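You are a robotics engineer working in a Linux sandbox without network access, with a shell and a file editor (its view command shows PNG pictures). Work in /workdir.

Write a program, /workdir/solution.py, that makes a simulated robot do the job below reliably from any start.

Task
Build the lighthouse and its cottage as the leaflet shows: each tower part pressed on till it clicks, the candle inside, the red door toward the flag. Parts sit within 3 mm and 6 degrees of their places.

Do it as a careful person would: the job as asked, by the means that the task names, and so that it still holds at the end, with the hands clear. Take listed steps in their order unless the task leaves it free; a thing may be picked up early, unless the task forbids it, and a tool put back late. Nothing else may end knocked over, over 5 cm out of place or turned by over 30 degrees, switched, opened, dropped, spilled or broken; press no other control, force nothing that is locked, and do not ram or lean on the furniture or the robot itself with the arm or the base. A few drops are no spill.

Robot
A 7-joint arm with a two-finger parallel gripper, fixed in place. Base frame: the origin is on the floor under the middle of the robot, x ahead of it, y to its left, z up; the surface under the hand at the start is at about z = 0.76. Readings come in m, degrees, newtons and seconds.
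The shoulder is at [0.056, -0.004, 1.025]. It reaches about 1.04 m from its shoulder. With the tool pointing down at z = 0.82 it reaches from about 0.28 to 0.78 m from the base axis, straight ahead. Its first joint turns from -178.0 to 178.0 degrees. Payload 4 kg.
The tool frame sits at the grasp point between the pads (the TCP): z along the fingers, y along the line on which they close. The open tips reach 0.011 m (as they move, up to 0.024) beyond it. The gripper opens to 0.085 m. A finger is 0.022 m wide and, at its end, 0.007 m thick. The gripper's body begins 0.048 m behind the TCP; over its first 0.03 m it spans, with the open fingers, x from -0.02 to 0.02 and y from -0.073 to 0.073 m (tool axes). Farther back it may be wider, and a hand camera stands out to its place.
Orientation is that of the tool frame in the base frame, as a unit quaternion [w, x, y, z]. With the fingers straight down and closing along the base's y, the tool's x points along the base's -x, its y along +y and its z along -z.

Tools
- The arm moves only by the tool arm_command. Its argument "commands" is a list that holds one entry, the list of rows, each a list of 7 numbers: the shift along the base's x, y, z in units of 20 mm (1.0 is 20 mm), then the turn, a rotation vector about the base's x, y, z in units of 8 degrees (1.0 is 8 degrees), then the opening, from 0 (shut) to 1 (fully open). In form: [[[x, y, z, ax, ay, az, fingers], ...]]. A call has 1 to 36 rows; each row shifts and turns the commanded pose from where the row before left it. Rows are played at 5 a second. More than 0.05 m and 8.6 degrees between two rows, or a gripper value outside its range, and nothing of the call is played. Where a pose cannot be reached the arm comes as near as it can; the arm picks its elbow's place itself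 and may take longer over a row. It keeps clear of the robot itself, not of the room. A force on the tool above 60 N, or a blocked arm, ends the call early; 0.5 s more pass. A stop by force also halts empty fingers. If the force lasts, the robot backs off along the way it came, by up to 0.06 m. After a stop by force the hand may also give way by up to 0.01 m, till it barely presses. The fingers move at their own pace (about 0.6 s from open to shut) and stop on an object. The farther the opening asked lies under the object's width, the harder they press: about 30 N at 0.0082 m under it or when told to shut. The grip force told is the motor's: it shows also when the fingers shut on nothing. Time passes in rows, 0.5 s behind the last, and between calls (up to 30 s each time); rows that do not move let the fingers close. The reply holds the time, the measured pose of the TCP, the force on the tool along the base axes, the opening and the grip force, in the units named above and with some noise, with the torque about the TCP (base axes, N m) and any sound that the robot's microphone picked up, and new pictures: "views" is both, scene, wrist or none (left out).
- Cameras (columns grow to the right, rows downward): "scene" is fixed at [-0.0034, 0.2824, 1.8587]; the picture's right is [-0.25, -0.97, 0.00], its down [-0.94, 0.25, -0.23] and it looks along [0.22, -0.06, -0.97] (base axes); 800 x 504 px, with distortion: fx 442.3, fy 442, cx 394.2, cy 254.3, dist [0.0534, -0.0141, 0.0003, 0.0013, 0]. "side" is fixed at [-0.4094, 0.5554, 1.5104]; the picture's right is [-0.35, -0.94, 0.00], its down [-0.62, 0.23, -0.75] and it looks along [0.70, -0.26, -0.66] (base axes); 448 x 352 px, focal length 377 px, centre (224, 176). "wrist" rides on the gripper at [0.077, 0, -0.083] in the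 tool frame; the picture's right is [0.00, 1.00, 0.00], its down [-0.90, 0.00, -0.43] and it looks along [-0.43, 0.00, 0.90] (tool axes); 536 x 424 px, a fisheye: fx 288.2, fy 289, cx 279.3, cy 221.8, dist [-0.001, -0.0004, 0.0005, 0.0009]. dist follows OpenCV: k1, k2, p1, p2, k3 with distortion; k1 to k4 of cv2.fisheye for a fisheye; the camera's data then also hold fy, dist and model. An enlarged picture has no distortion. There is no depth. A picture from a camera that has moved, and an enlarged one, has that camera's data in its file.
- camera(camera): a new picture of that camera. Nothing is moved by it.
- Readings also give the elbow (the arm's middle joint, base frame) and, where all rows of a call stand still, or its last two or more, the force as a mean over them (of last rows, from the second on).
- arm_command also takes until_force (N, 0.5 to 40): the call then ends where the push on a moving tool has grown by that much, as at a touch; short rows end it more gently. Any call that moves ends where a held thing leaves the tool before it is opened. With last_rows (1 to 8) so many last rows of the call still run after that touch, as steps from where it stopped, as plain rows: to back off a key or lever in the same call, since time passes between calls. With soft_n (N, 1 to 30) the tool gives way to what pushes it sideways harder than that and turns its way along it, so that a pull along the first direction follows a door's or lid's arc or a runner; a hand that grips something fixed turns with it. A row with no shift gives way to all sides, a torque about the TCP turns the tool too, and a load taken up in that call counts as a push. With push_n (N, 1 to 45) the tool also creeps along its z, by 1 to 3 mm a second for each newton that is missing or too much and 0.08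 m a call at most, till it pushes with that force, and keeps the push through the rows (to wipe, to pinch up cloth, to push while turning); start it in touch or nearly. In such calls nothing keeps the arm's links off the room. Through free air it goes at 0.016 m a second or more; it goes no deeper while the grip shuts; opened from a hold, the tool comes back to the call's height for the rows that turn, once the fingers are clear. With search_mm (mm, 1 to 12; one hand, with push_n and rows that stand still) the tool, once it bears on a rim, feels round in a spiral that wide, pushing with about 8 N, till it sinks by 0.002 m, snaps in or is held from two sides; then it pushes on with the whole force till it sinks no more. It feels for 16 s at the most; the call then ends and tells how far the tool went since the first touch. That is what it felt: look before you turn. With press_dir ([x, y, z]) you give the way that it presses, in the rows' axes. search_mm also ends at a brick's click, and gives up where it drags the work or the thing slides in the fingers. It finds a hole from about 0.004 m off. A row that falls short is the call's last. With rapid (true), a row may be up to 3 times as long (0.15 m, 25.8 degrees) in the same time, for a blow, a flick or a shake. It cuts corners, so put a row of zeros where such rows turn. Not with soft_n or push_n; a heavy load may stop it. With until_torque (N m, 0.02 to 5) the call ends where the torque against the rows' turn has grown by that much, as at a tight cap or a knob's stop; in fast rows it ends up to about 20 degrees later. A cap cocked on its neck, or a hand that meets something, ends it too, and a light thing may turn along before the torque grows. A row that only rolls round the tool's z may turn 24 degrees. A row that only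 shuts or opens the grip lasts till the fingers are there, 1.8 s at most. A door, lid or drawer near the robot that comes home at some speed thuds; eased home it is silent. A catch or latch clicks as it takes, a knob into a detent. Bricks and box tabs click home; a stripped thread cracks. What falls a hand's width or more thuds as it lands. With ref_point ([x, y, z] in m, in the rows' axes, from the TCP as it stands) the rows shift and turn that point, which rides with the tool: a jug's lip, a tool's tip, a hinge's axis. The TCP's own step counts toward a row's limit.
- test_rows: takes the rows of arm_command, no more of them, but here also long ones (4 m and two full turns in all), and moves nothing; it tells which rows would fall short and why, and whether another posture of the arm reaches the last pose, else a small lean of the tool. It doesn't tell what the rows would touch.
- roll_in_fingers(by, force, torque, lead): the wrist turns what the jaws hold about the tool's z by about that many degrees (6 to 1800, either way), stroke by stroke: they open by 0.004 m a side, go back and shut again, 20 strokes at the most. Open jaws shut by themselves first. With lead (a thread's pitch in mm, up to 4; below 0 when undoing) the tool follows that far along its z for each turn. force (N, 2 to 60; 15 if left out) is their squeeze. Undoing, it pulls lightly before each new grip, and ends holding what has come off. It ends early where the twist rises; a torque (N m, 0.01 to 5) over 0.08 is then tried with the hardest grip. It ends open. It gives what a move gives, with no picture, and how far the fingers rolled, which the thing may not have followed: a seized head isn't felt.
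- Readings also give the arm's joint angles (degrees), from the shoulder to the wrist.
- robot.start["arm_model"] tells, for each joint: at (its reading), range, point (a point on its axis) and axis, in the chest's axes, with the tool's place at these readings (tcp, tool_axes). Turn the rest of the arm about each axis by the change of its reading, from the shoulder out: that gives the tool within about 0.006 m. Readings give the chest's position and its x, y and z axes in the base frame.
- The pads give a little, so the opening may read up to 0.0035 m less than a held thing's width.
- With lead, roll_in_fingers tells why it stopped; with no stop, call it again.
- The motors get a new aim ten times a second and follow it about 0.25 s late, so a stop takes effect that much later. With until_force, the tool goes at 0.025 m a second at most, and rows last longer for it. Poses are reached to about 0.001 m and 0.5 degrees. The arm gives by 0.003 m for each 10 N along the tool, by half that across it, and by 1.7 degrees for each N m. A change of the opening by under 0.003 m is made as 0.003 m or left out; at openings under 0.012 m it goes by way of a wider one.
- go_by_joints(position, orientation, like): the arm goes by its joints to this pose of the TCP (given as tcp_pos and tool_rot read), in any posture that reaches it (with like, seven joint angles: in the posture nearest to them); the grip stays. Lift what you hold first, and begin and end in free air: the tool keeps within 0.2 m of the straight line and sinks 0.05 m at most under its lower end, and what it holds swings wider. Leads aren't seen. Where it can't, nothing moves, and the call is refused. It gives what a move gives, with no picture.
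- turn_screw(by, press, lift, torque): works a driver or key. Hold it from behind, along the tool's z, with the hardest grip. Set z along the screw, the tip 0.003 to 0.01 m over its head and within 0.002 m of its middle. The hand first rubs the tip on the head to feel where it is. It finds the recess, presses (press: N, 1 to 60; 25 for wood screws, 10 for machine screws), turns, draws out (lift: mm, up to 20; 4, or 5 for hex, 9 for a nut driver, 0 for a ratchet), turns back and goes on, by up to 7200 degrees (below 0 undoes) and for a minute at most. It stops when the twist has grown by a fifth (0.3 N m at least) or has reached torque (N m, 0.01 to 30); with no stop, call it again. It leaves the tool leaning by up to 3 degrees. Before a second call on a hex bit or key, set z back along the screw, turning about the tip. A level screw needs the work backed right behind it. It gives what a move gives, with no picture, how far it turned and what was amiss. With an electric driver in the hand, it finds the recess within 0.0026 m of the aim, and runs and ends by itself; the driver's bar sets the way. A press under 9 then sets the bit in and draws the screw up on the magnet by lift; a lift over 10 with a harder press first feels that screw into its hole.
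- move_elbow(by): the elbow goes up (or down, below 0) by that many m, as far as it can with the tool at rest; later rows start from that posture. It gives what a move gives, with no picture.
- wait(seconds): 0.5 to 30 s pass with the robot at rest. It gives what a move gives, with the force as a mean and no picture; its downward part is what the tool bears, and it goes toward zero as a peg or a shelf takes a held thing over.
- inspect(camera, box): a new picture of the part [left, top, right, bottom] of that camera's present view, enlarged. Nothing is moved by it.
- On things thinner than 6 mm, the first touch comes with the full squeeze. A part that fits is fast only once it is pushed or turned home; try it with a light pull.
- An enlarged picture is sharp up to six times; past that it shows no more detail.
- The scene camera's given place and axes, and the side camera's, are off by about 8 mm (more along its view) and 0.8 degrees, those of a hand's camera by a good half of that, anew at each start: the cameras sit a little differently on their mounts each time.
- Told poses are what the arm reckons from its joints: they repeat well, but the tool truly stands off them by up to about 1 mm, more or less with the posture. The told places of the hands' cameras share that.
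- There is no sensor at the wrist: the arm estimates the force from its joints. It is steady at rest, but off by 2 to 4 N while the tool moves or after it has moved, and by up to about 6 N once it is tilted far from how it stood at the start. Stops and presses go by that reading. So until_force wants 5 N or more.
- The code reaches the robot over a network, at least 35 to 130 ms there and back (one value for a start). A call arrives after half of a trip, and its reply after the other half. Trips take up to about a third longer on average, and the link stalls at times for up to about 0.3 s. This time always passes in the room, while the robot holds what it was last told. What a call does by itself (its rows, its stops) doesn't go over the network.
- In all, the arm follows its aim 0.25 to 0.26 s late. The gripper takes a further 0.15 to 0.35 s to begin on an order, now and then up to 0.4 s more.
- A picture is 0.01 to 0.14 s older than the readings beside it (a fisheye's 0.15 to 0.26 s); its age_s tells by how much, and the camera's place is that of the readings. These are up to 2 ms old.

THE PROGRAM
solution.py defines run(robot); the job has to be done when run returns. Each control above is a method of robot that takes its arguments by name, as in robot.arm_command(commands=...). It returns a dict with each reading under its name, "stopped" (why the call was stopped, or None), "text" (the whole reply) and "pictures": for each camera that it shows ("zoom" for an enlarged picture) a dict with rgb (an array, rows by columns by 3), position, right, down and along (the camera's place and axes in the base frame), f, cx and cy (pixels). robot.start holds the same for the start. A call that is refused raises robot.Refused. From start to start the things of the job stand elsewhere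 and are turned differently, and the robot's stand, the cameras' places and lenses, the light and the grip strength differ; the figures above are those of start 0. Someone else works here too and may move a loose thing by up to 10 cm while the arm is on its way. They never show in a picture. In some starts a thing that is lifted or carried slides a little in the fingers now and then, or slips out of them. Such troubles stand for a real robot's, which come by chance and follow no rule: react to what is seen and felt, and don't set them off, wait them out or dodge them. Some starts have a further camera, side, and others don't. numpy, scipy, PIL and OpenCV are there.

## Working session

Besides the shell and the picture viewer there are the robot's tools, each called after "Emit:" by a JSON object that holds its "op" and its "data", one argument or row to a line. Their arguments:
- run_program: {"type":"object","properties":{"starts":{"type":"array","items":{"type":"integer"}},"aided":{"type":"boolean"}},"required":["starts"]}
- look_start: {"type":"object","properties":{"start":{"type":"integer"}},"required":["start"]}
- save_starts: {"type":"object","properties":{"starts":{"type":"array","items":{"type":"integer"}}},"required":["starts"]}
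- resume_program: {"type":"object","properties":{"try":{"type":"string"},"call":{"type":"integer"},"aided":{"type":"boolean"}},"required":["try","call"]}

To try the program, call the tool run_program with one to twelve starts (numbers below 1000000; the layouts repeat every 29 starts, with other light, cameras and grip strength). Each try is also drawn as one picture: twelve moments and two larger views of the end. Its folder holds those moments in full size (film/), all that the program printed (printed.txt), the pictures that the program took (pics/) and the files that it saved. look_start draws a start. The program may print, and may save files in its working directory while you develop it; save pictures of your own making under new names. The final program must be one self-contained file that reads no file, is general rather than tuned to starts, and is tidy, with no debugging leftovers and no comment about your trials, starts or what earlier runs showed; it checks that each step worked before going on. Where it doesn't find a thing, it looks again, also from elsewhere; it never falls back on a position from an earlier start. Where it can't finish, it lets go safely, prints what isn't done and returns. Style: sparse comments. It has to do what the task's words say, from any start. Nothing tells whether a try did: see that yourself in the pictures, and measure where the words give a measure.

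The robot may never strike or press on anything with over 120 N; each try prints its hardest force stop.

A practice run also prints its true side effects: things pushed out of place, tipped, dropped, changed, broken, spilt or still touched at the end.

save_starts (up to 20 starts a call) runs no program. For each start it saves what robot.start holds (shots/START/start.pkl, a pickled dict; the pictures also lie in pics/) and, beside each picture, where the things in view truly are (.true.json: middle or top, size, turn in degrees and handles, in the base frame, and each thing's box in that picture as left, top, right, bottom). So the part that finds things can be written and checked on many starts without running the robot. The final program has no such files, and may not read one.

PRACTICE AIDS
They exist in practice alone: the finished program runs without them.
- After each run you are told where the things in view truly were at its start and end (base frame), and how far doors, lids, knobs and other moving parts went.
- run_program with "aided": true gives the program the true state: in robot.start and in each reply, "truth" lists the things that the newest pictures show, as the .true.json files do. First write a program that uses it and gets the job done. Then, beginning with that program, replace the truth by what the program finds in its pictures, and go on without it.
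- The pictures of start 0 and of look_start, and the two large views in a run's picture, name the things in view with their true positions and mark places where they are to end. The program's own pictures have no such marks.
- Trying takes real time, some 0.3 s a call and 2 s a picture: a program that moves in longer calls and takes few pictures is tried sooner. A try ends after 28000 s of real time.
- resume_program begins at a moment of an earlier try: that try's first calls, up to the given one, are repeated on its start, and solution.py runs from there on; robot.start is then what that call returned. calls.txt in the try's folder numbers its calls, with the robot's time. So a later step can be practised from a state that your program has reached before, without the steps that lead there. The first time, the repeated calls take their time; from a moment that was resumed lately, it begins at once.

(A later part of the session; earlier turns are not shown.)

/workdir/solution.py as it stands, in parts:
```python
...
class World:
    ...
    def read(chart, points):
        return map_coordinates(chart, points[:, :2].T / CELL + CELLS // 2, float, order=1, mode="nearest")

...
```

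Emit:
{"op": "run_program", "data": {
  "starts": [6008,6009,6010,6014,6015,6016,6020,6021,6022,6023,6024,6025]
}}

```text
start 6008: the program ran to its end; ended at 973 s after 637 calls; force stops 0; side effects: none; picture: runs/068_start6008/film.png
truly, at the start (base frame, m): rocky island middle [0.422, 0.428, 0.78], turned -44.0 degrees; battery candle middle [0.6, 0.164, 0.785], turned -63.0 degrees; white cottage middle [0.703, 0.277, 0.787], turned -128.0 degrees; blue cottage roof middle [0.717, 0.111, 0.782], turned -49.0 degrees; yellow flag pole middle [0.689, 0.339, 0.772], turned 149.0 degrees; large white storey middle [0.181, 0.583, 0.788], turned 116.0 degrees; large red storey middle [0.129, 0.712, 0.788], turned 91.0 degrees; small white storey middle [0.088, 0.636, 0.788], turned 130.0 degrees; small red storey middle [0.3, 0.545, 0.786], turned 59.0 degrees; blue gallery middle [0.217, 0.667, 0.781], turned -44.0 degrees; clear lantern middle [0.594, 0.308, 0.788], turned -80.0 degrees; red dome middle [0.638, 0.047, 0.786], turned -40.0 degrees; cottage board middle [0.67, 0.194, 0.775], turned -42.0 degrees
truly, at the end (base frame, m): rocky island middle [0.422, 0.428, 0.78], turned -44.0 degrees; battery candle middle [0.396, 0.471, 0.957], turned -35.0 degrees; white cottage middle [0.461, 0.399, 0.808], turned -44.0 degrees; blue cottage roof middle [0.461, 0.399, 0.833], turned -44.0 degrees; yellow flag pole middle [0.41, 0.37, 0.822], turned -44.0 degrees; large white storey middle [0.396, 0.471, 0.814], turned 137.0 degrees; large red storey middle [0.396, 0.471, 0.846], turned 62.0 degrees; small white storey middle [0.396, 0.471, 0.878], turned 137.0 degrees; small red storey middle [0.396, 0.471, 0.91], turned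 -62.0 degrees; blue gallery middle [0.396, 0.471, 0.935], turned -73.0 degrees; clear lantern middle [0.396, 0.471, 0.96], turned -64.0 degrees; red dome middle [0.396, 0.471, 0.99], turned -25.0 degrees; lighthouse leaflet middle [0.629, 0.601, 0.893], turned -45.0 degrees; cottage board middle [0.67, 0.194, 0.775], turned -42.0 degrees; tower board middle [0.217, 0.667, 0.764], turned -44.0 degrees
11 of 11 parts are in place and 7 joints have clicked.

start 6009: the program ran to its end; ended at 898 s after 584 calls; force stops 0; side effects: none; picture: runs/068_start6009/film.png
truly, at the start (base frame, m): rocky island middle [0.415, 0.415, 0.78], turned -44.0 degrees; battery candle middle [0.475, 0.174, 0.785], turned 132.0 degrees; white cottage middle [0.624, 0.203, 0.787], turned -83.0 degrees; blue cottage roof middle [0.679, 0.101, 0.782], turned 118.0 degrees; yellow flag pole middle [0.698, 0.242, 0.773], turned 38.0 degrees; large white storey middle [0.296, 0.565, 0.788], turned 107.0 degrees; large red storey middle [0.068, 0.554, 0.787], turned -73.0 degrees; small white storey middle [0.207, 0.669, 0.788], turned -5.0 degrees; small red storey middle [0.001, 0.63, 0.786], turned -9.0 degrees; blue gallery middle [0.075, 0.677, 0.781], turned -38.0 degrees; clear lantern middle [0.534, 0.264, 0.785], turned 33.0 degrees; red dome middle [0.52, 0.123, 0.788], turned -162.0 degrees; tower board middle [0.177, 0.627, 0.764], turned -47.0 degrees
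truly, at the end (base frame, m): rocky island middle [0.415, 0.415, 0.78], turned -44.0 degrees; battery candle middle [0.388, 0.457, 0.957], turned 163.0 degrees; white cottage middle [0.454, 0.386, 0.808], turned -44.0 degrees; blue cottage roof middle [0.454, 0.386, 0.833], turned 136.0 degrees; yellow flag pole middle [0.403, 0.356, 0.822], turned -45.0 degrees; large white storey middle [0.389, 0.457, 0.814], turned 136.0 degrees; large red storey middle [0.389, 0.457, 0.846], turned -70.0 degrees; small white storey middle [0.389, 0.457, 0.878], turned -43.0 degrees; small red storey middle [0.389, 0.457, 0.91], turned 11.0 degrees; blue gallery middle [0.389, 0.457, 0.935], turned -83.0 degrees; clear lantern middle [0.389, 0.457, 0.96], turned 123.0 degrees; red dome middle [0.389, 0.457, 0.99], turned -130.0 degrees; lighthouse leaflet middle [0.594, 0.566, 0.893], turned -45.0 degrees; cottage board middle [0.633, 0.159, 0.775], turned -47.0 degrees; tower board middle [0.177, 0.627, 0.764], turned -47.0 degrees
11 of 11 parts are in place and 7 joints have clicked.

start 6010: the program ran to its end; ended at 891 s after 574 calls; force stops 0; side effects: none; picture: runs/068_start6010/film.png
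truly, at the start (base frame, m): rocky island middle [0.526, 0.366, 0.78], turned -44.0 degrees; battery candle middle [0.769, 0.211, 0.785], turned -67.0 degrees; white cottage middle [0.742, 0.156, 0.787], turned -65.0 degrees; blue cottage roof middle [0.73, 0.024, 0.782], turned -136.0 degrees; yellow flag pole middle [0.575, 0.141, 0.77], turned -69.0 degrees; large white storey middle [0.423, 0.532, 0.787], turned -128.0 degrees; large red storey middle [0.121, 0.629, 0.786], turned -57.0 degrees; small white storey middle [0.234, 0.679, 0.788], turned 90.0 degrees; small red storey middle [0.201, 0.533, 0.788], turned -173.0 degrees; blue gallery middle [0.323, 0.455, 0.781], turned 35.0 degrees; clear lantern middle [0.698, 0.254, 0.788], turned -91.0 degrees; red dome middle [0.661, 0.065, 0.788], turned -53.0 degrees; tower board middle [0.283, 0.592, 0.764], turned -42.0 degrees
truly, at the end (base frame, m): rocky island middle [0.526, 0.366, 0.78], turned -44.0 degrees; battery candle middle [0.5, 0.408, 0.957], turned -36.0 degrees; white cottage middle [0.566, 0.336, 0.808], turned -44.0 degrees; blue cottage roof middle [0.566, 0.335, 0.833], turned -45.0 degrees; yellow flag pole middle [0.514, 0.307, 0.822], turned -45.0 degrees; large white storey middle [0.5, 0.408, 0.814], turned -44.0 degrees; large red storey middle [0.5, 0.408, 0.846], turned -148.0 degrees; small white storey middle [0.5, 0.408, 0.878], turned 46.0 degrees; small red storey middle [0.5, 0.408, 0.91], turned 157.0 degrees; blue gallery middle [0.5, 0.408, 0.935], turned 21.0 degrees; clear lantern middle [0.5, 0.408, 0.96], turned -60.0 degrees; red dome middle [0.5, 0.408, 0.99], turned -7.0 degrees; lighthouse leaflet middle [0.7, 0.53, 0.893], turned -45.0 degrees; cottage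 board middle [0.734, 0.135, 0.775], turned -47.0 degrees; tower board middle [0.283, 0.592, 0.764], turned -42.0 degrees
11 of 11 parts are in place and 7 joints have clicked.

start 6014: the program ran to its end; ended at 963 s after 603 calls; force stops 0; side effects: none; picture: runs/068_start6014/film.png
truly, at the start (base frame, m): rocky island middle [0.45, 0.385, 0.78], turned -103.0 degrees; battery candle middle [0.713, 0.015, 0.785], turned 92.0 degrees; white cottage middle [0.544, 0.184, 0.787], turned -98.0 degrees; blue cottage roof middle [0.743, 0.121, 0.782], turned 135.0 degrees; yellow flag pole middle [0.662, 0.21, 0.773], turned -83.0 degrees; large white storey middle [0.33, 0.548, 0.788], turned -148.0 degrees; large red storey middle [0.152, 0.663, 0.788], turned 103.0 degrees; small white storey middle [0.184, 0.58, 0.788], turned -53.0 degrees; small red storey middle [0.213, 0.484, 0.788], turned 103.0 degrees; blue gallery middle [0.245, 0.62, 0.781], turned -45.0 degrees; clear lantern middle [0.632, 0.319, 0.786], turned 143.0 degrees; red dome middle [0.754, 0.231, 0.788], turned 157.0 degrees; tower board middle [0.245, 0.62, 0.764], turned -45.0 degrees
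truly, at the end (base frame, m): rocky island middle [0.45, 0.385, 0.78], turned -103.0 degrees; battery candle middle [0.473, 0.429, 0.957], turned 139.0 degrees; white cottage middle [0.445, 0.335, 0.808], turned -103.0 degrees; blue cottage roof middle [0.445, 0.336, 0.833], turned 77.0 degrees; yellow flag pole middle [0.394, 0.364, 0.822], turned -103.0 degrees; large white storey middle [0.473, 0.429, 0.814], turned 166.0 degrees; large red storey middle [0.473, 0.429, 0.846], turned 72.0 degrees; small white storey middle [0.473, 0.429, 0.878], turned -101.0 degrees; small red storey middle [0.473, 0.429, 0.91], turned 89.0 degrees; blue gallery middle [0.473, 0.429, 0.935], turned -73.0 degrees; clear lantern middle [0.473, 0.429, 0.96], turned -116.0 degrees; red dome middle [0.473, 0.429, 0.99], turned -171.0 degrees; cottage board middle [0.691, 0.175, 0.775], turned -45.0 degrees; lighthouse leaflet middle [0.664, 0.565, 0.893], turned -45.0 degrees; tower board middle [0.245, 0.62, 0.764], turned -45.0 degrees
11 of 11 parts are in place and 7 joints have clicked.

start 6015: the program ran to its end; ended at 970 s after 610 calls; force stops 0; side effects: none; picture: runs/068_start6015/film.png
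truly, at the start (base frame, m): rocky island middle [0.492, 0.431, 0.78], turned -42.0 degrees; battery candle middle [0.673, 0.166, 0.785], turned -44.0 degrees; white cottage middle [0.721, 0.071, 0.787], turned 126.0 degrees; blue cottage roof middle [0.585, 0.138, 0.782], turned 89.0 degrees; yellow flag pole middle [0.66, 0.198, 0.773], turned -104.0 degrees; large white storey middle [0.248, 0.635, 0.788], turned 147.0 degrees; large red storey middle [0.181, 0.534, 0.788], turned 35.0 degrees; small white storey middle [0.218, 0.721, 0.788], turned 38.0 degrees; small red storey middle [0.271, 0.483, 0.788], turned 53.0 degrees; blue gallery middle [0.097, 0.622, 0.781], turned 44.0 degrees; clear lantern middle [0.671, 0.309, 0.788], turned 42.0 degrees; red dome middle [0.589, 0.261, 0.786], turned 133.0 degrees; tower board middle [0.257, 0.611, 0.764], turned -50.0 degrees
truly, at the end (base frame, m): rocky island middle [0.44, 0.407, 0.78], turned -43.0 degrees; battery candle middle [0.412, 0.449, 0.957], turned -13.0 degrees; white cottage middle [0.48, 0.379, 0.808], turned -42.0 degrees; blue cottage roof middle [0.48, 0.379, 0.833], turned 138.0 degrees; yellow flag pole middle [0.429, 0.348, 0.822], turned -43.0 degrees; large white storey middle [0.412, 0.448, 0.814], turned 138.0 degrees; large red storey middle [0.412, 0.448, 0.846], turned 8.0 degrees; small white storey middle [0.412, 0.448, 0.878], turned 49.0 degrees; small red storey middle [0.412, 0.448, 0.91], turned 40.0 degrees; blue gallery middle [0.412, 0.448, 0.935], turned 13.0 degrees; clear lantern middle [0.412, 0.448, 0.96], turned 60.0 degrees; red dome middle [0.412, 0.448, 0.99], turned -147.0 degrees; lighthouse leaflet middle [0.664, 0.566, 0.893], turned -45.0 degrees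; cottage board middle [0.698, 0.164, 0.775], turned -45.0 degrees; tower board middle [0.257, 0.611, 0.764], turned -50.0 degrees
11 of 11 parts are in place and 7 joints have clicked.

start 6016: the program ran to its end; ended at 936 s after 600 calls; force stops 0; side effects: none; picture: runs/068_start6016/film.png
truly, at the start (base frame, m): rocky island middle [0.399, 0.367, 0.78], turned 148.0 degrees; battery candle middle [0.638, 0.091, 0.785], turned 40.0 degrees; white cottage middle [0.624, 0.316, 0.787], turned -12.0 degrees; blue cottage roof middle [0.673, 0.038, 0.782], turned -126.0 degrees; yellow flag pole middle [0.58, 0.082, 0.773], turned 83.0 degrees; large white storey middle [0.188, 0.43, 0.784], turned 27.0 degrees; large red storey middle [0.022, 0.593, 0.787], turned -44.0 degrees; small white storey middle [0.139, 0.73, 0.788], turned 57.0 degrees; small red storey middle [0.109, 0.55, 0.788], turned -126.0 degrees; blue gallery middle [0.174, 0.62, 0.781], turned -45.0 degrees; clear lantern middle [0.527, 0.243, 0.788], turned -44.0 degrees; red dome middle [0.6, 0.169, 0.788], turned 69.0 degrees; cottage board middle [0.62, 0.175, 0.775], turned -45.0 degrees
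truly, at the end (base frame, m): rocky island middle [0.4, 0.368, 0.78], turned 148.0 degrees; battery candle middle [0.434, 0.332, 0.957], turned 68.0 degrees; white cottage middle [0.355, 0.388, 0.808], turned 148.0 degrees; blue cottage roof middle [0.355, 0.388, 0.833], turned -32.0 degrees; yellow flag pole middle [0.398, 0.427, 0.822], turned 148.0 degrees; large white storey middle [0.434, 0.332, 0.814], turned -32.0 degrees; large red storey middle [0.434, 0.332, 0.846], turned -57.0 degrees; small white storey middle [0.434, 0.332, 0.878], turned 58.0 degrees; small red storey middle [0.434, 0.332, 0.91], turned -158.0 degrees; blue gallery middle [0.434, 0.332, 0.935], turned -77.0 degrees; clear lantern middle [0.434, 0.332, 0.96], turned -32.0 degrees; red dome middle [0.434, 0.332, 0.99], turned 96.0 degrees; lighthouse leaflet middle [0.594, 0.566, 0.893], turned -45.0 degrees; cottage board middle [0.62, 0.175, 0.775], turned -45.0 degrees; tower board middle [0.174, 0.62, 0.764], turned -45.0 degrees
11 of 11 parts are in place and 7 joints have clicked.

start 6020: the program ran to its end; ended at 814 s after 532 calls; force stops 0; side effects: none; picture: runs/068_start6020/film.png
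truly, at the start (base frame, m): rocky island middle [0.424, 0.445, 0.78], turned -128.0 degrees; battery candle middle [0.703, 0.327, 0.785], turned 72.0 degrees; white cottage middle [0.628, 0.245, 0.787], turned -134.0 degrees; blue cottage roof middle [0.582, 0.1, 0.78], turned 110.0 degrees; yellow flag pole middle [0.716, 0.147, 0.772], turned -62.0 degrees; large white storey middle [0.284, 0.67, 0.788], turned -44.0 degrees; large red storey middle [0.04, 0.667, 0.788], turned 141.0 degrees; small white storey middle [0.145, 0.571, 0.788], turned 64.0 degrees; small red storey middle [0.252, 0.611, 0.788], turned 135.0 degrees; blue gallery middle [0.188, 0.678, 0.781], turned -44.0 degrees; clear lantern middle [0.508, 0.307, 0.788], turned 26.0 degrees; red dome middle [0.515, 0.162, 0.785], turned 119.0 degrees; cottage board middle [0.62, 0.246, 0.775], turned -45.0 degrees; lighthouse leaflet middle [0.594, 0.636, 0.893], turned -45.0 degrees
truly, at the end (base frame, m): rocky island middle [0.424, 0.445, 0.78], turned -128.0 degrees; battery candle middle [0.464, 0.475, 0.957], turned 95.0 degrees; white cottage middle [0.399, 0.403, 0.808], turned -128.0 degrees; blue cottage roof middle [0.4, 0.403, 0.833], turned 52.0 degrees; yellow flag pole middle [0.365, 0.45, 0.822], turned -129.0 degrees; large white storey middle [0.464, 0.475, 0.814], turned -38.0 degrees; large red storey middle [0.464, 0.475, 0.846], turned 104.0 degrees; small white storey middle [0.464, 0.475, 0.878], turned 52.0 degrees; small red storey middle [0.464, 0.475, 0.91], turned 111.0 degrees; blue gallery middle [0.464, 0.475, 0.935], turned -66.0 degrees; clear lantern middle [0.464, 0.475, 0.96], turned 48.0 degrees; red dome middle [0.464, 0.475, 0.99], turned 124.0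 degrees; cottage board middle [0.62, 0.246, 0.775], turned -45.0 degrees; lighthouse leaflet middle [0.594, 0.636, 0.893], turned -45.0 degrees; tower board middle [0.188, 0.678, 0.764], turned -44.0 degrees
11 of 11 parts are in place and 7 joints have clicked.

start 6021: the program ran to its end; ended at 904 s after 605 calls; force stops 0; side effects: none; picture: runs/068_start6021/film.png
truly, at the start (base frame, m): rocky island middle [0.468, 0.413, 0.78], turned -42.0 degrees; battery candle middle [0.626, 0.177, 0.785], turned 87.0 degrees; white cottage middle [0.751, 0.255, 0.787], turned -137.0 degrees; blue cottage roof middle [0.68, 0.208, 0.782], turned 126.0 degrees; yellow flag pole middle [0.651, 0.075, 0.772], turned -55.0 degrees; large white storey middle [0.242, 0.453, 0.786], turned -30.0 degrees; large red storey middle [0.238, 0.591, 0.788], turned 115.0 degrees; small white storey middle [0.195, 0.747, 0.788], turned 93.0 degrees; small red storey middle [0.145, 0.545, 0.785], turned 138.0 degrees; blue gallery middle [0.336, 0.559, 0.781], turned -179.0 degrees; clear lantern middle [0.692, 0.301, 0.788], turned 3.0 degrees; red dome middle [0.599, 0.115, 0.788], turned 63.0 degrees
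truly, at the end (base frame, m): rocky island middle [0.468, 0.413, 0.78], turned -42.0 degrees; battery candle middle [0.44, 0.453, 0.957], turned 120.0 degrees; white cottage middle [0.509, 0.384, 0.808], turned -42.0 degrees; blue cottage roof middle [0.509, 0.384, 0.833], turned 138.0 degrees; yellow flag pole middle [0.459, 0.354, 0.822], turned -42.0 degrees; large white storey middle [0.44, 0.454, 0.814], turned -42.0 degrees; large red storey middle [0.44, 0.454, 0.846], turned 56.0 degrees; small white storey middle [0.44, 0.454, 0.878], turned 49.0 degrees; small red storey middle [0.44, 0.454, 0.91], turned 128.0 degrees; blue gallery middle [0.44, 0.454, 0.935], turned 170.0 degrees; clear lantern middle [0.44, 0.454, 0.96], turned 35.0 degrees; red dome middle [0.44, 0.454, 0.99], turned 96.0 degrees; lighthouse leaflet middle [0.664, 0.566, 0.893], turned -45.0 degrees; cottage board middle [0.691, 0.175, 0.775], turned -45.0 degrees; tower board middle [0.254, 0.625, 0.764], turned -43.0 degrees
11 of 11 parts are in place and 7 joints have clicked.

start 6022: the program ran to its end; ended at 952 s after 611 calls; force stops 0; side effects: none; picture: runs/068_start6022/film.png
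truly, at the start (base frame, m): rocky island middle [0.398, 0.391, 0.78], turned -46.0 degrees; battery candle middle [0.441, 0.236, 0.772], turned -136.0 degrees; white cottage middle [0.591, 0.27, 0.787], turned -54.0 degrees; blue cottage roof middle [0.69, 0.041, 0.78], turned 11.0 degrees; yellow flag pole middle [0.607, 0.07, 0.773], turned 5.0 degrees; large white storey middle [0.208, 0.58, 0.788], turned 51.0 degrees; large red storey middle [0.189, 0.466, 0.788], turned 97.0 degrees; small white storey middle [0.077, 0.724, 0.786], turned -121.0 degrees; small red storey middle [0.097, 0.515, 0.788], turned 109.0 degrees; blue gallery middle [0.076, 0.612, 0.781], turned -139.0 degrees; clear lantern middle [0.561, -0.024, 0.785], turned 137.0 degrees; red dome middle [0.475, 0.109, 0.788], turned -45.0 degrees; cottage board middle [0.581, 0.139, 0.775], turned -44.0 degrees
truly, at the end (base frame, m): rocky island middle [0.398, 0.391, 0.78], turned -46.0 degrees; battery candle middle [0.374, 0.434, 0.957], turned 73.0 degrees; white cottage middle [0.437, 0.36, 0.808], turned -46.0 degrees; blue cottage roof middle [0.437, 0.36, 0.833], turned 134.0 degrees; yellow flag pole middle [0.384, 0.333, 0.822], turned -48.0 degrees; large white storey middle [0.374, 0.434, 0.814], turned 44.0 degrees; large red storey middle [0.374, 0.434, 0.846], turned 66.0 degrees; small white storey middle [0.374, 0.434, 0.878], turned -137.0 degrees; small red storey middle [0.374, 0.434, 0.91], turned 78.0 degrees; blue gallery middle [0.374, 0.434, 0.935], turned 173.0 degrees; clear lantern middle [0.374, 0.434, 0.96], turned 134.0 degrees; red dome middle [0.374, 0.434, 0.99], turned -16.0 degrees; lighthouse leaflet middle [0.558, 0.53, 0.893], turned -45.0 degrees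; cottage board middle [0.581, 0.139, 0.775], turned -44.0 degrees; tower board middle [0.146, 0.587, 0.764], turned -47.0 degrees
11 of 11 parts are in place and 7 joints have clicked.

start 6023: the program ran to its end; ended at 913 s after 599 calls; force stops 0; side effects: none; picture: runs/068_start6023/film.png
truly, at the start (base frame, m): rocky island middle [0.477, 0.385, 0.78], turned -45.0 degrees; battery candle middle [0.613, 0.181, 0.785], turned -175.0 degrees; white cottage middle [0.661, 0.141, 0.787], turned 58.0 degrees; blue cottage roof middle [0.767, 0.095, 0.782], turned -165.0 degrees; yellow flag pole middle [0.632, 0.052, 0.77], turned -65.0 degrees; large white storey middle [0.327, 0.529, 0.788], turned 145.0 degrees; large red storey middle [0.185, 0.588, 0.788], turned -67.0 degrees; small white storey middle [0.194, 0.717, 0.788], turned -137.0 degrees; small red storey middle [0.219, 0.481, 0.788], turned 127.0 degrees; blue gallery middle [0.237, 0.651, 0.781], turned -131.0 degrees; clear lantern middle [0.576, 0.237, 0.788], turned 55.0 degrees; red dome middle [0.68, 0.277, 0.788], turned -141.0 degrees; tower board middle [0.234, 0.624, 0.764], turned -43.0 degrees
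truly, at the end (base frame, m): rocky island middle [0.477, 0.385, 0.78], turned -45.0 degrees; battery candle middle [0.452, 0.428, 0.957], turned -146.0 degrees; white cottage middle [0.516, 0.354, 0.808], turned -45.0 degrees; blue cottage roof middle [0.516, 0.354, 0.833], turned -45.0 degrees; yellow flag pole middle [0.465, 0.327, 0.822], turned -45.0 degrees; large white storey middle [0.452, 0.428, 0.814], turned 134.0 degrees; large red storey middle [0.452, 0.428, 0.846], turned -128.0 degrees; small white storey middle [0.452, 0.428, 0.878], turned -135.0 degrees; small red storey middle [0.452, 0.428, 0.91], turned 113.0 degrees; blue gallery middle [0.452, 0.428, 0.935], turned -160.0 degrees; clear lantern middle [0.452, 0.428, 0.96], turned 87.0 degrees; red dome middle [0.452, 0.428, 0.99], turned -112.0 degrees; cottage board middle [0.687, 0.17, 0.775], turned -43.0 degrees; lighthouse leaflet middle [0.664, 0.565, 0.893], turned -45.0 degrees; tower board middle [0.234, 0.624, 0.764], turned -43.0 degrees
11 of 11 parts are in place and 7 joints have clicked.

start 6024: the program ran to its end; ended at 996 s after 625 calls; force stops 0; side effects: none; picture: runs/068_start6024/film.png
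truly, at the start (base frame, m): rocky island middle [0.419, 0.288, 0.78], turned -137.0 degrees; battery candle middle [0.781, 0.104, 0.785], turned 24.0 degrees; white cottage middle [0.624, 0.112, 0.787], turned 141.0 degrees; blue cottage roof middle [0.722, -0.074, 0.78], turned -31.0 degrees; yellow flag pole middle [0.756, 0.205, 0.764], turned 35.0 degrees; large white storey middle [0.324, 0.46, 0.788], turned 67.0 degrees; large red storey middle [0.099, 0.549, 0.788], turned 56.0 degrees; small white storey middle [0.157, 0.639, 0.786], turned 128.0 degrees; small red storey middle [0.147, 0.416, 0.788], turned -158.0 degrees; blue gallery middle [0.222, 0.503, 0.781], turned -48.0 degrees; clear lantern middle [0.582, 0.164, 0.788], turned 35.0 degrees; red dome middle [0.588, 0.05, 0.788], turned 120.0 degrees; tower board middle [0.222, 0.503, 0.764], turned -48.0 degrees; striped menu card middle [0.344, 0.707, 0.802], turned -10.0 degrees; lighthouse leaflet middle [0.629, 0.46, 0.893], turned -45.0 degrees
truly, at the end (base frame, m): rocky island middle [0.419, 0.288, 0.78], turned -137.0 degrees; battery candle middle [0.462, 0.312, 0.957], turned -7.0 degrees; white cottage middle [0.387, 0.251, 0.808], turned -138.0 degrees; blue cottage roof middle [0.387, 0.251, 0.833], turned -138.0 degrees; yellow flag pole middle [0.361, 0.302, 0.822], turned -135.0 degrees; large white storey middle [0.462, 0.312, 0.814], turned 43.0 degrees; large red storey middle [0.462, 0.312, 0.846], turned 9.0 degrees; small white storey middle [0.462, 0.312, 0.878], turned 42.0 degrees; small red storey middle [0.462, 0.312, 0.91], turned 155.0 degrees; blue gallery middle [0.462, 0.312, 0.935], turned -80.0 degrees; clear lantern middle [0.462, 0.312, 0.96], turned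 46.0 degrees; red dome middle [0.462, 0.312, 0.99], turned 148.0 degrees; cottage board middle [0.655, 0.069, 0.775], turned -45.0 degrees; tower board middle [0.222, 0.503, 0.764], turned -48.0 degrees; lighthouse leaflet middle [0.629, 0.46, 0.893], turned -45.0 degrees
11 of 11 parts are in place and 7 joints have clicked.

start 6025: the program ran to its end; ended at 931 s after 580 calls; force stops 0; side effects: none; picture: runs/068_start6025/film.png
truly, at the start (base frame, m): rocky island middle [0.35, 0.418, 0.78], turned -161.0 degrees; battery candle middle [0.57, 0.359, 0.785], turned 75.0 degrees; white cottage middle [0.574, 0.242, 0.787], turned -120.0 degrees; blue cottage roof middle [0.726, 0.145, 0.779], turned 41.0 degrees; yellow flag pole middle [0.619, 0.182, 0.773], turned -43.0 degrees; large white storey middle [0.145, 0.65, 0.788], turned -171.0 degrees; large red storey middle [0.051, 0.736, 0.788], turned 72.0 degrees; small white storey middle [0.205, 0.574, 0.788], turned 75.0 degrees; small red storey middle [0.041, 0.596, 0.788], turned 122.0 degrees; blue gallery middle [0.11, 0.532, 0.781], turned -14.0 degrees; clear lantern middle [0.529, 0.321, 0.788], turned 149.0 degrees; red dome middle [0.427, 0.188, 0.787], turned 12.0 degrees; tower board middle [0.109, 0.656, 0.764], turned -44.0 degrees
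truly, at the end (base frame, m): rocky island middle [0.351, 0.416, 0.78], turned -160.0 degrees; battery candle middle [0.401, 0.421, 0.957], turned 111.0 degrees; white cottage middle [0.308, 0.393, 0.808], turned -160.0 degrees; blue cottage roof middle [0.308, 0.393, 0.833], turned -160.0 degrees; yellow flag pole middle [0.303, 0.452, 0.822], turned -161.0 degrees; large white storey middle [0.4, 0.421, 0.813], turned -161.0 degrees; large red storey middle [0.4, 0.421, 0.846], turned 32.0 degrees; small white storey middle [0.4, 0.421, 0.878], turned 20.0 degrees; small red storey middle [0.4, 0.421, 0.91], turned 85.0 degrees; blue gallery middle [0.4, 0.421, 0.935], turned -39.0 degrees; clear lantern middle [0.4, 0.421, 0.959], turned 159.0 degrees; red dome middle [0.4, 0.421, 0.99], turned 12.0 degrees; cottage board middle [0.585, 0.21, 0.775], turned -45.0 degrees; lighthouse leaflet middle [0.558, 0.601, 0.893], turned -45.0 degrees; tower board middle [0.109, 0.656, 0.764], turned -44.0 degrees
11 of 11 parts are in place and 7 joints have clicked.
```

```bash
cd /workdir && cmp solution.py solution_v067.py && echo same && wc -l solution.py && grep -n "truth\|open(\|pickle\|imwrite\|\.save(" solution.py; python3 -c "import ast;ast.parse(open('solution.py').read());print('ok')"
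```

```text
same
2134 solution.py
ok
```

Emit:
{"op": "run_program", "data": {
  "starts": [6026,6028,6029,6030,6031]
}}

```text
start 6026: the program ran to its end; ended at 972 s after 619 calls; force stops 0; side effects: none; picture: runs/069_start6026/film.png
truly, at the start (base frame, m): rocky island middle [0.446, 0.349, 0.78], turned 42.0 degrees; battery candle middle [0.542, 0.209, 0.785], turned 2.0 degrees; white cottage middle [0.71, 0.141, 0.787], turned -120.0 degrees; blue cottage roof middle [0.671, -0.039, 0.782], turned 87.0 degrees; yellow flag pole middle [0.803, 0.126, 0.773], turned 168.0 degrees; large white storey middle [0.305, 0.574, 0.788], turned -45.0 degrees; large red storey middle [0.115, 0.545, 0.788], turned -65.0 degrees; small white storey middle [0.297, 0.465, 0.786], turned 122.0 degrees; small red storey middle [0.21, 0.397, 0.784], turned -83.0 degrees; blue gallery middle [0.211, 0.616, 0.781], turned 101.0 degrees; clear lantern middle [0.699, 0.231, 0.788], turned -55.0 degrees; red dome middle [0.655, 0.085, 0.788], turned 52.0 degrees; tower board middle [0.21, 0.585, 0.764], turned -45.0 degrees
truly, at the end (base frame, m): rocky island middle [0.446, 0.349, 0.78], turned 42.0 degrees; battery candle middle [0.402, 0.326, 0.957], turned 30.0 degrees; white cottage middle [0.478, 0.386, 0.808], turned 43.0 degrees; blue cottage roof middle [0.478, 0.386, 0.833], turned 42.0 degrees; yellow flag pole middle [0.504, 0.335, 0.822], turned 43.0 degrees; large white storey middle [0.402, 0.326, 0.814], turned -48.0 degrees; large red storey middle [0.402, 0.326, 0.846], turned -68.0 degrees; small white storey middle [0.402, 0.326, 0.878], turned 43.0 degrees; small red storey middle [0.402, 0.326, 0.91], turned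 -103.0 degrees; blue gallery middle [0.402, 0.326, 0.935], turned 66.0 degrees; clear lantern middle [0.402, 0.326, 0.96], turned -31.0 degrees; red dome middle [0.402, 0.326, 0.99], turned 91.0 degrees; lighthouse leaflet middle [0.629, 0.53, 0.893], turned -45.0 degrees; cottage board middle [0.656, 0.136, 0.775], turned -45.0 degrees; tower board middle [0.21, 0.585, 0.764], turned -45.0 degrees
11 of 11 parts are in place and 7 joints have clicked.

start 6028: the program ran to its end; ended at 960 s after 625 calls; force stops 0; side effects: none; picture: runs/069_start6028/film.png
truly, at the start (base frame, m): rocky island middle [0.365, 0.413, 0.78], turned -138.0 degrees; battery candle middle [0.518, 0.373, 0.772], turned 43.0 degrees; white cottage middle [0.625, 0.302, 0.787], turned 145.0 degrees; blue cottage roof middle [0.63, 0.112, 0.782], turned 16.0 degrees; yellow flag pole middle [0.703, 0.151, 0.77], turned 54.0 degrees; large white storey middle [0.206, 0.605, 0.788], turned 121.0 degrees; large red storey middle [-0.006, 0.706, 0.786], turned 40.0 degrees; small white storey middle [0.126, 0.743, 0.788], turned -44.0 degrees; small red storey middle [0.109, 0.546, 0.788], turned 119.0 degrees; blue gallery middle [0.139, 0.647, 0.781], turned -44.0 degrees; clear lantern middle [0.446, 0.279, 0.786], turned 32.0 degrees; red dome middle [0.473, 0.167, 0.788], turned -102.0 degrees; cottage board middle [0.585, 0.212, 0.775], turned -46.0 degrees; lighthouse leaflet middle [0.558, 0.601, 0.893], turned -45.0 degrees
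truly, at the end (base frame, m): rocky island middle [0.366, 0.413, 0.78], turned -138.0 degrees; battery candle middle [0.41, 0.436, 0.957], turned 55.0 degrees; white cottage middle [0.334, 0.376, 0.808], turned -138.0 degrees; blue cottage roof middle [0.334, 0.376, 0.833], turned -138.0 degrees; yellow flag pole middle [0.308, 0.428, 0.822], turned -138.0 degrees; large white storey middle [0.409, 0.436, 0.814], turned 132.0 degrees; large red storey middle [0.409, 0.436, 0.846], turned -40.0 degrees; small white storey middle [0.409, 0.436, 0.878], turned -48.0 degrees; small red storey middle [0.409, 0.436, 0.91], turned 86.0 degrees; blue gallery middle [0.409, 0.436, 0.935], turned -77.0 degrees; clear lantern middle [0.409, 0.436, 0.96], turned 118.0 degrees; red dome middle [0.409, 0.436, 0.99], turned -75.0 degrees; cottage board middle [0.585, 0.212, 0.775], turned -46.0 degrees; lighthouse leaflet middle [0.558, 0.601, 0.893], turned -45.0 degrees; tower board middle [0.139, 0.647, 0.764], turned -44.0 degrees
11 of 11 parts are in place and 7 joints have clicked.

start 6029: the program ran to its end; ended at 1024 s after 646 calls; force stops 0; side effects: none; picture: runs/069_start6029/film.png
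truly, at the start (base frame, m): rocky island middle [0.471, 0.424, 0.78], turned -139.0 degrees; battery candle middle [0.811, 0.142, 0.785], turned 23.0 degrees; white cottage middle [0.718, 0.222, 0.787], turned -138.0 degrees; blue cottage roof middle [0.758, 0.104, 0.782], turned 54.0 degrees; yellow flag pole middle [0.64, 0.319, 0.77], turned -142.0 degrees; large white storey middle [0.348, 0.602, 0.788], turned 47.0 degrees; large red storey middle [0.149, 0.636, 0.788], turned -87.0 degrees; small white storey middle [0.194, 0.779, 0.787], turned 50.0 degrees; small red storey middle [0.263, 0.54, 0.788], turned 4.0 degrees; blue gallery middle [0.278, 0.662, 0.781], turned -47.0 degrees; clear lantern middle [0.81, 0.217, 0.788], turned -150.0 degrees; red dome middle [0.644, 0.145, 0.788], turned -78.0 degrees
truly, at the end (base frame, m): rocky island middle [0.472, 0.424, 0.78], turned -139.0 degrees; battery candle middle [0.516, 0.447, 0.957], turned 34.0 degrees; white cottage middle [0.439, 0.388, 0.808], turned -139.0 degrees; blue cottage roof middle [0.439, 0.388, 0.833], turned -140.0 degrees; yellow flag pole middle [0.414, 0.441, 0.822], turned -139.0 degrees; large white storey middle [0.516, 0.447, 0.813], turned 40.0 degrees; large red storey middle [0.516, 0.447, 0.846], turned -121.0 degrees; small white storey middle [0.516, 0.447, 0.878], turned -50.0 degrees; small red storey middle [0.516, 0.447, 0.91], turned -15.0 degrees; blue gallery middle [0.516, 0.447, 0.935], turned -80.0 degrees; clear lantern middle [0.516, 0.447, 0.959], turned -147.0 degrees; red dome middle [0.516, 0.447, 0.99], turned -52.0 degrees; cottage board middle [0.718, 0.211, 0.775], turned -51.0 degrees; tower board middle [0.278, 0.662, 0.764], turned -47.0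 degrees; lighthouse leaflet middle [0.7, 0.601, 0.893], turned -45.0 degrees
11 of 11 parts are in place and 7 joints have clicked.

start 6030: the program ran to its end; ended at 900 s after 573 calls; force stops 0; side effects: none; picture: runs/069_start6030/film.png
truly, at the start (base frame, m): rocky island middle [0.395, 0.417, 0.78], turned -132.0 degrees; battery candle middle [0.515, 0.248, 0.785], turned 82.0 degrees; white cottage middle [0.619, 0.171, 0.787], turned 108.0 degrees; blue cottage roof middle [0.587, 0.068, 0.782], turned 155.0 degrees; yellow flag pole middle [0.481, 0.302, 0.772], turned 115.0 degrees; large white storey middle [0.26, 0.63, 0.788], turned -42.0 degrees; large red storey middle [0.089, 0.747, 0.788], turned -94.0 degrees; small white storey middle [0.112, 0.605, 0.788], turned -149.0 degrees; small red storey middle [0.16, 0.524, 0.788], turned 175.0 degrees; blue gallery middle [0.013, 0.66, 0.781], turned 159.0 degrees; clear lantern middle [0.547, 0.359, 0.788], turned 25.0 degrees; red dome middle [0.482, 0.173, 0.788], turned -94.0 degrees
truly, at the end (base frame, m): rocky island middle [0.395, 0.417, 0.78], turned -132.0 degrees; battery candle middle [0.436, 0.445, 0.957], turned 102.0 degrees; white cottage middle [0.367, 0.376, 0.808], turned -132.0 degrees; blue cottage roof middle [0.367, 0.375, 0.833], turned 48.0 degrees; yellow flag pole middle [0.336, 0.426, 0.822], turned -132.0 degrees; large white storey middle [0.436, 0.445, 0.814], turned -42.0 degrees; large red storey middle [0.436, 0.445, 0.846], turned -136.0 degrees; small white storey middle [0.436, 0.445, 0.878], turned 138.0 degrees; small red storey middle [0.436, 0.445, 0.91], turned 148.0 degrees; blue gallery middle [0.436, 0.445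, 0.935], turned 116.0 degrees; clear lantern middle [0.436, 0.445, 0.96], turned 39.0 degrees; red dome middle [0.436, 0.445, 0.99], turned -60.0 degrees; cottage board middle [0.571, 0.205, 0.775], turned -50.0 degrees; lighthouse leaflet middle [0.558, 0.601, 0.893], turned -45.0 degrees; tower board middle [0.166, 0.657, 0.764], turned -44.0 degrees
11 of 11 parts are in place and 7 joints have clicked.

start 6031: the program ran to its end; ended at 898 s after 593 calls; force stops 0; side effects: none; picture: runs/069_start6031/film.png
truly, at the start (base frame, m): rocky island middle [0.53, 0.383, 0.78], turned -33.0 degrees; battery candle middle [0.673, 0.154, 0.785], turned -88.0 degrees; white cottage middle [0.801, 0.138, 0.787], turned 173.0 degrees; blue cottage roof middle [0.761, 0.04, 0.782], turned 116.0 degrees; yellow flag pole middle [0.636, 0.211, 0.77], turned -133.0 degrees; large white storey middle [0.137, 0.644, 0.785], turned 158.0 degrees; large red storey middle [0.364, 0.497, 0.788], turned -70.0 degrees; small white storey middle [0.272, 0.73, 0.788], turned 29.0 degrees; small red storey middle [0.295, 0.55, 0.788], turned 115.0 degrees; blue gallery middle [0.32, 0.662, 0.781], turned -67.0 degrees; clear lantern middle [0.771, 0.299, 0.788], turned 170.0 degrees; red dome middle [0.714, 0.212, 0.788], turned -31.0 degrees; cottage board middle [0.765, 0.175, 0.775], turned -44.0 degrees
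truly, at the end (base frame, m): rocky island middle [0.53, 0.383, 0.78], turned -33.0 degrees; battery candle middle [0.496, 0.419, 0.957], turned -60.0 degrees; white cottage middle [0.574, 0.362, 0.808], turned -33.0 degrees; blue cottage roof middle [0.575, 0.362, 0.833], turned 147.0 degrees; yellow flag pole middle [0.53, 0.323, 0.822], turned -34.0 degrees; large white storey middle [0.496, 0.419, 0.813], turned 148.0 degrees; large red storey middle [0.496, 0.419, 0.845], turned -88.0 degrees; small white storey middle [0.496, 0.419, 0.878], turned -32.0 degrees; small red storey middle [0.496, 0.419, 0.91], turned 126.0 degrees; blue gallery middle [0.496, 0.419, 0.935], turned -85.0 degrees; clear lantern middle [0.496, 0.419, 0.959], turned -155.0 degrees; red dome middle [0.496, 0.419, 0.989], turned -1.0 degrees; cottage board middle [0.765, 0.175, 0.775], turned -44.0 degrees; lighthouse leaflet middle [0.735, 0.566, 0.893], turned -45.0 degrees; tower board middle [0.321, 0.631, 0.764], turned -44.0 degrees
11 of 11 parts are in place and 7 joints have clicked.
```

View /workdir/runs/069_start6029/film.png

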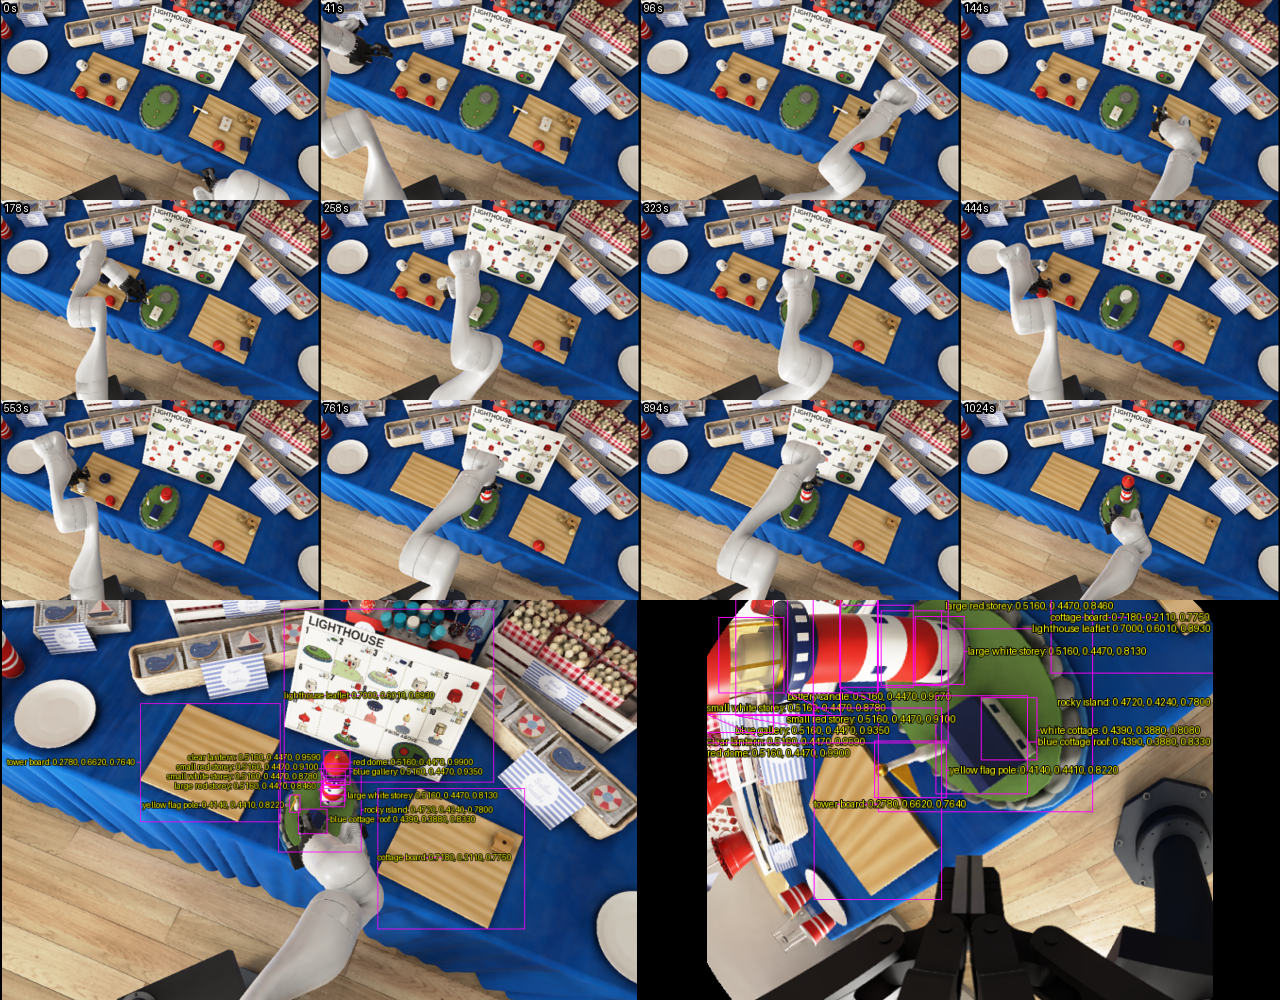

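```bash
cd /workdir && ls runs/069_start6029 runs/069_start6029/film && for d in runs/067_* runs/068_* runs/069_*; do echo "$d: $(tr '\n' '|' < $d/printed.txt | cut -c1-200)"; done
```

```text
runs/069_start6029:
calls.txt
film
film.png
pics
printed.txt
solution.py

runs/069_start6029/film:
00_0s.png
01_41s.png
02_96s.png
03_144s.png
04_178s.png
05_258s.png
06_323s.png
07_444s.png
08_553s.png
09_761s.png
10_894s.png
11_1024s.png
runs/067_start6003: 11 of 11 parts are in place and 7 joints have clicked.|
runs/067_start6004: 11 of 11 parts are in place and 7 joints have clicked.|
runs/067_start6005: 11 of 11 parts are in place and 7 joints have clicked.|
runs/067_start6006: 11 of 11 parts are in place and 7 joints have clicked.|
runs/067_start6007: 11 of 11 parts are in place and 7 joints have clicked.|
runs/067_start6011: 11 of 11 parts are in place and 7 joints have clicked.|
runs/067_start6012: 11 of 11 parts are in place and 7 joints have clicked.|
runs/067_start6013: 11 of 11 parts are in place and 7 joints have clicked.|
runs/067_start6017: 11 of 11 parts are in place and 7 joints have clicked.|
runs/067_start6018: 11 of 11 parts are in place and 7 joints have clicked.|
runs/067_start6019: 11 of 11 parts are in place and 7 joints have clicked.|
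runs/067_start6027: 11 of 11 parts are in place and 7 joints have clicked.|
runs/068_start6008: 11 of 11 parts are in place and 7 joints have clicked.|
runs/068_start6009: 11 of 11 parts are in place and 7 joints have clicked.|
runs/068_start6010: 11 of 11 parts are in place and 7 joints have clicked.|
runs/068_start6014: 11 of 11 parts are in place and 7 joints have clicked.|
runs/068_start6015: 11 of 11 parts are in place and 7 joints have clicked.|
runs/068_start6016: 11 of 11 parts are in place and 7 joints have clicked.|
runs/068_start6020: 11 of 11 parts are in place and 7 joints have clicked.|
runs/068_start6021: 11 of 11 parts are in place and 7 joints have clicked.|
runs/068_start6022: 11 of 11 parts are in place and 7 joints have clicked.|
runs/068_start6023: 11 of 11 parts are in place and 7 joints have clicked.|
runs/068_start6024: 11 of 11 parts are in place and 7 joints have clicked.|
runs/068_start6025: 11 of 11 parts are in place and 7 joints have clicked.|
runs/069_start6026: 11 of 11 parts are in place and 7 joints have clicked.|
runs/069_start6028: 11 of 11 parts are in place and 7 joints have clicked.|
runs/069_start6029: 11 of 11 parts are in place and 7 joints have clicked.|
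runs/069_start6030: 11 of 11 parts are in place and 7 joints have clicked.|
runs/069_start6031: 11 of 11 parts are in place and 7 joints have clicked.|
```

```bash
cd /workdir && python3 - <<'E'
import numpy as np
R={6026:((.446,.349,42),(.402,.326),(.478,.386,43),(.478,.386,42),(.504,.335,43)),
6028:((.366,.413,-138),(.409,.436),(.334,.376,-138),(.334,.376,-138),(.308,.428,-138)),
6029:((.472,.424,-139),(.516,.447),(.439,.388,-139),(.439,.388,-140),(.414,.441,-139)),
6030:((.395,.417,-132),(.436,.445),(.367,.376,-132),(.367,.375,48),(.336,.426,-132)),
6031:((.53,.383,-33),(.496,.419),(.574,.362,-33),(.575,.362,147),(.53,.323,-34))}
for s,(i,t,c,r,f) in R.items():
    a=np.radians(i[2]);M=np.array([[np.cos(a),np.sin(a)],[-np.sin(a),np.cos(a)]])
    g=lambda p:np.round(M@(np.array(p[:2])-i[:2])*1000,1)
    print(s,'tower',g(t),'cottage',g(c),c[2]-i[2],'roof',g(r),(r[2]-i[2]+90)%180-90,'flag',g(f),f[2]-i[2])
E
ls runs/069_start6029/pics | tail -5; grep -n -i "door" solution.py | head -20; cmp solution.py solution_v067.py && echo same
```

```text
6026 tower [-48.1  12.3] cottage [48.5  6.1] 1 roof [48.5  6.1] 0 flag [ 33.7 -49.2] 1
6028 tower [-47.3  11.7] cottage [48.5  6.1] 0 roof [48.5  6.1] 0 flag [ 33.1 -50. ] 0
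6029 tower [-48.3  11.5] cottage [48.5  5.5] 0 roof [48.5  5.5] -1 flag [ 32.6 -50.9] 0
6030 tower [-48.2  11.7] cottage [49.2  6.6] 0 roof [49.9  7.3] 0 flag [ 32.8 -49.9] 0
6031 tower [-48.1  11.7] cottage [48.3  6.4] 0 roof [49.2  6.9] 0 flag [ 32.7 -50.3] -1
691_zoom.png
694_zoom.json
694_zoom.png
697_zoom.json
697_zoom.png
397:    door = box([-3, 0, 3], [-20.1], [5, 9, 13]) * MM
400:             [(0, 0), (90, 0), (0, 90), (165, 0)], 360, door),
1757:        """Tells the turn of a part by its windows, or by its door, for which a long wall has to show."""
same
```

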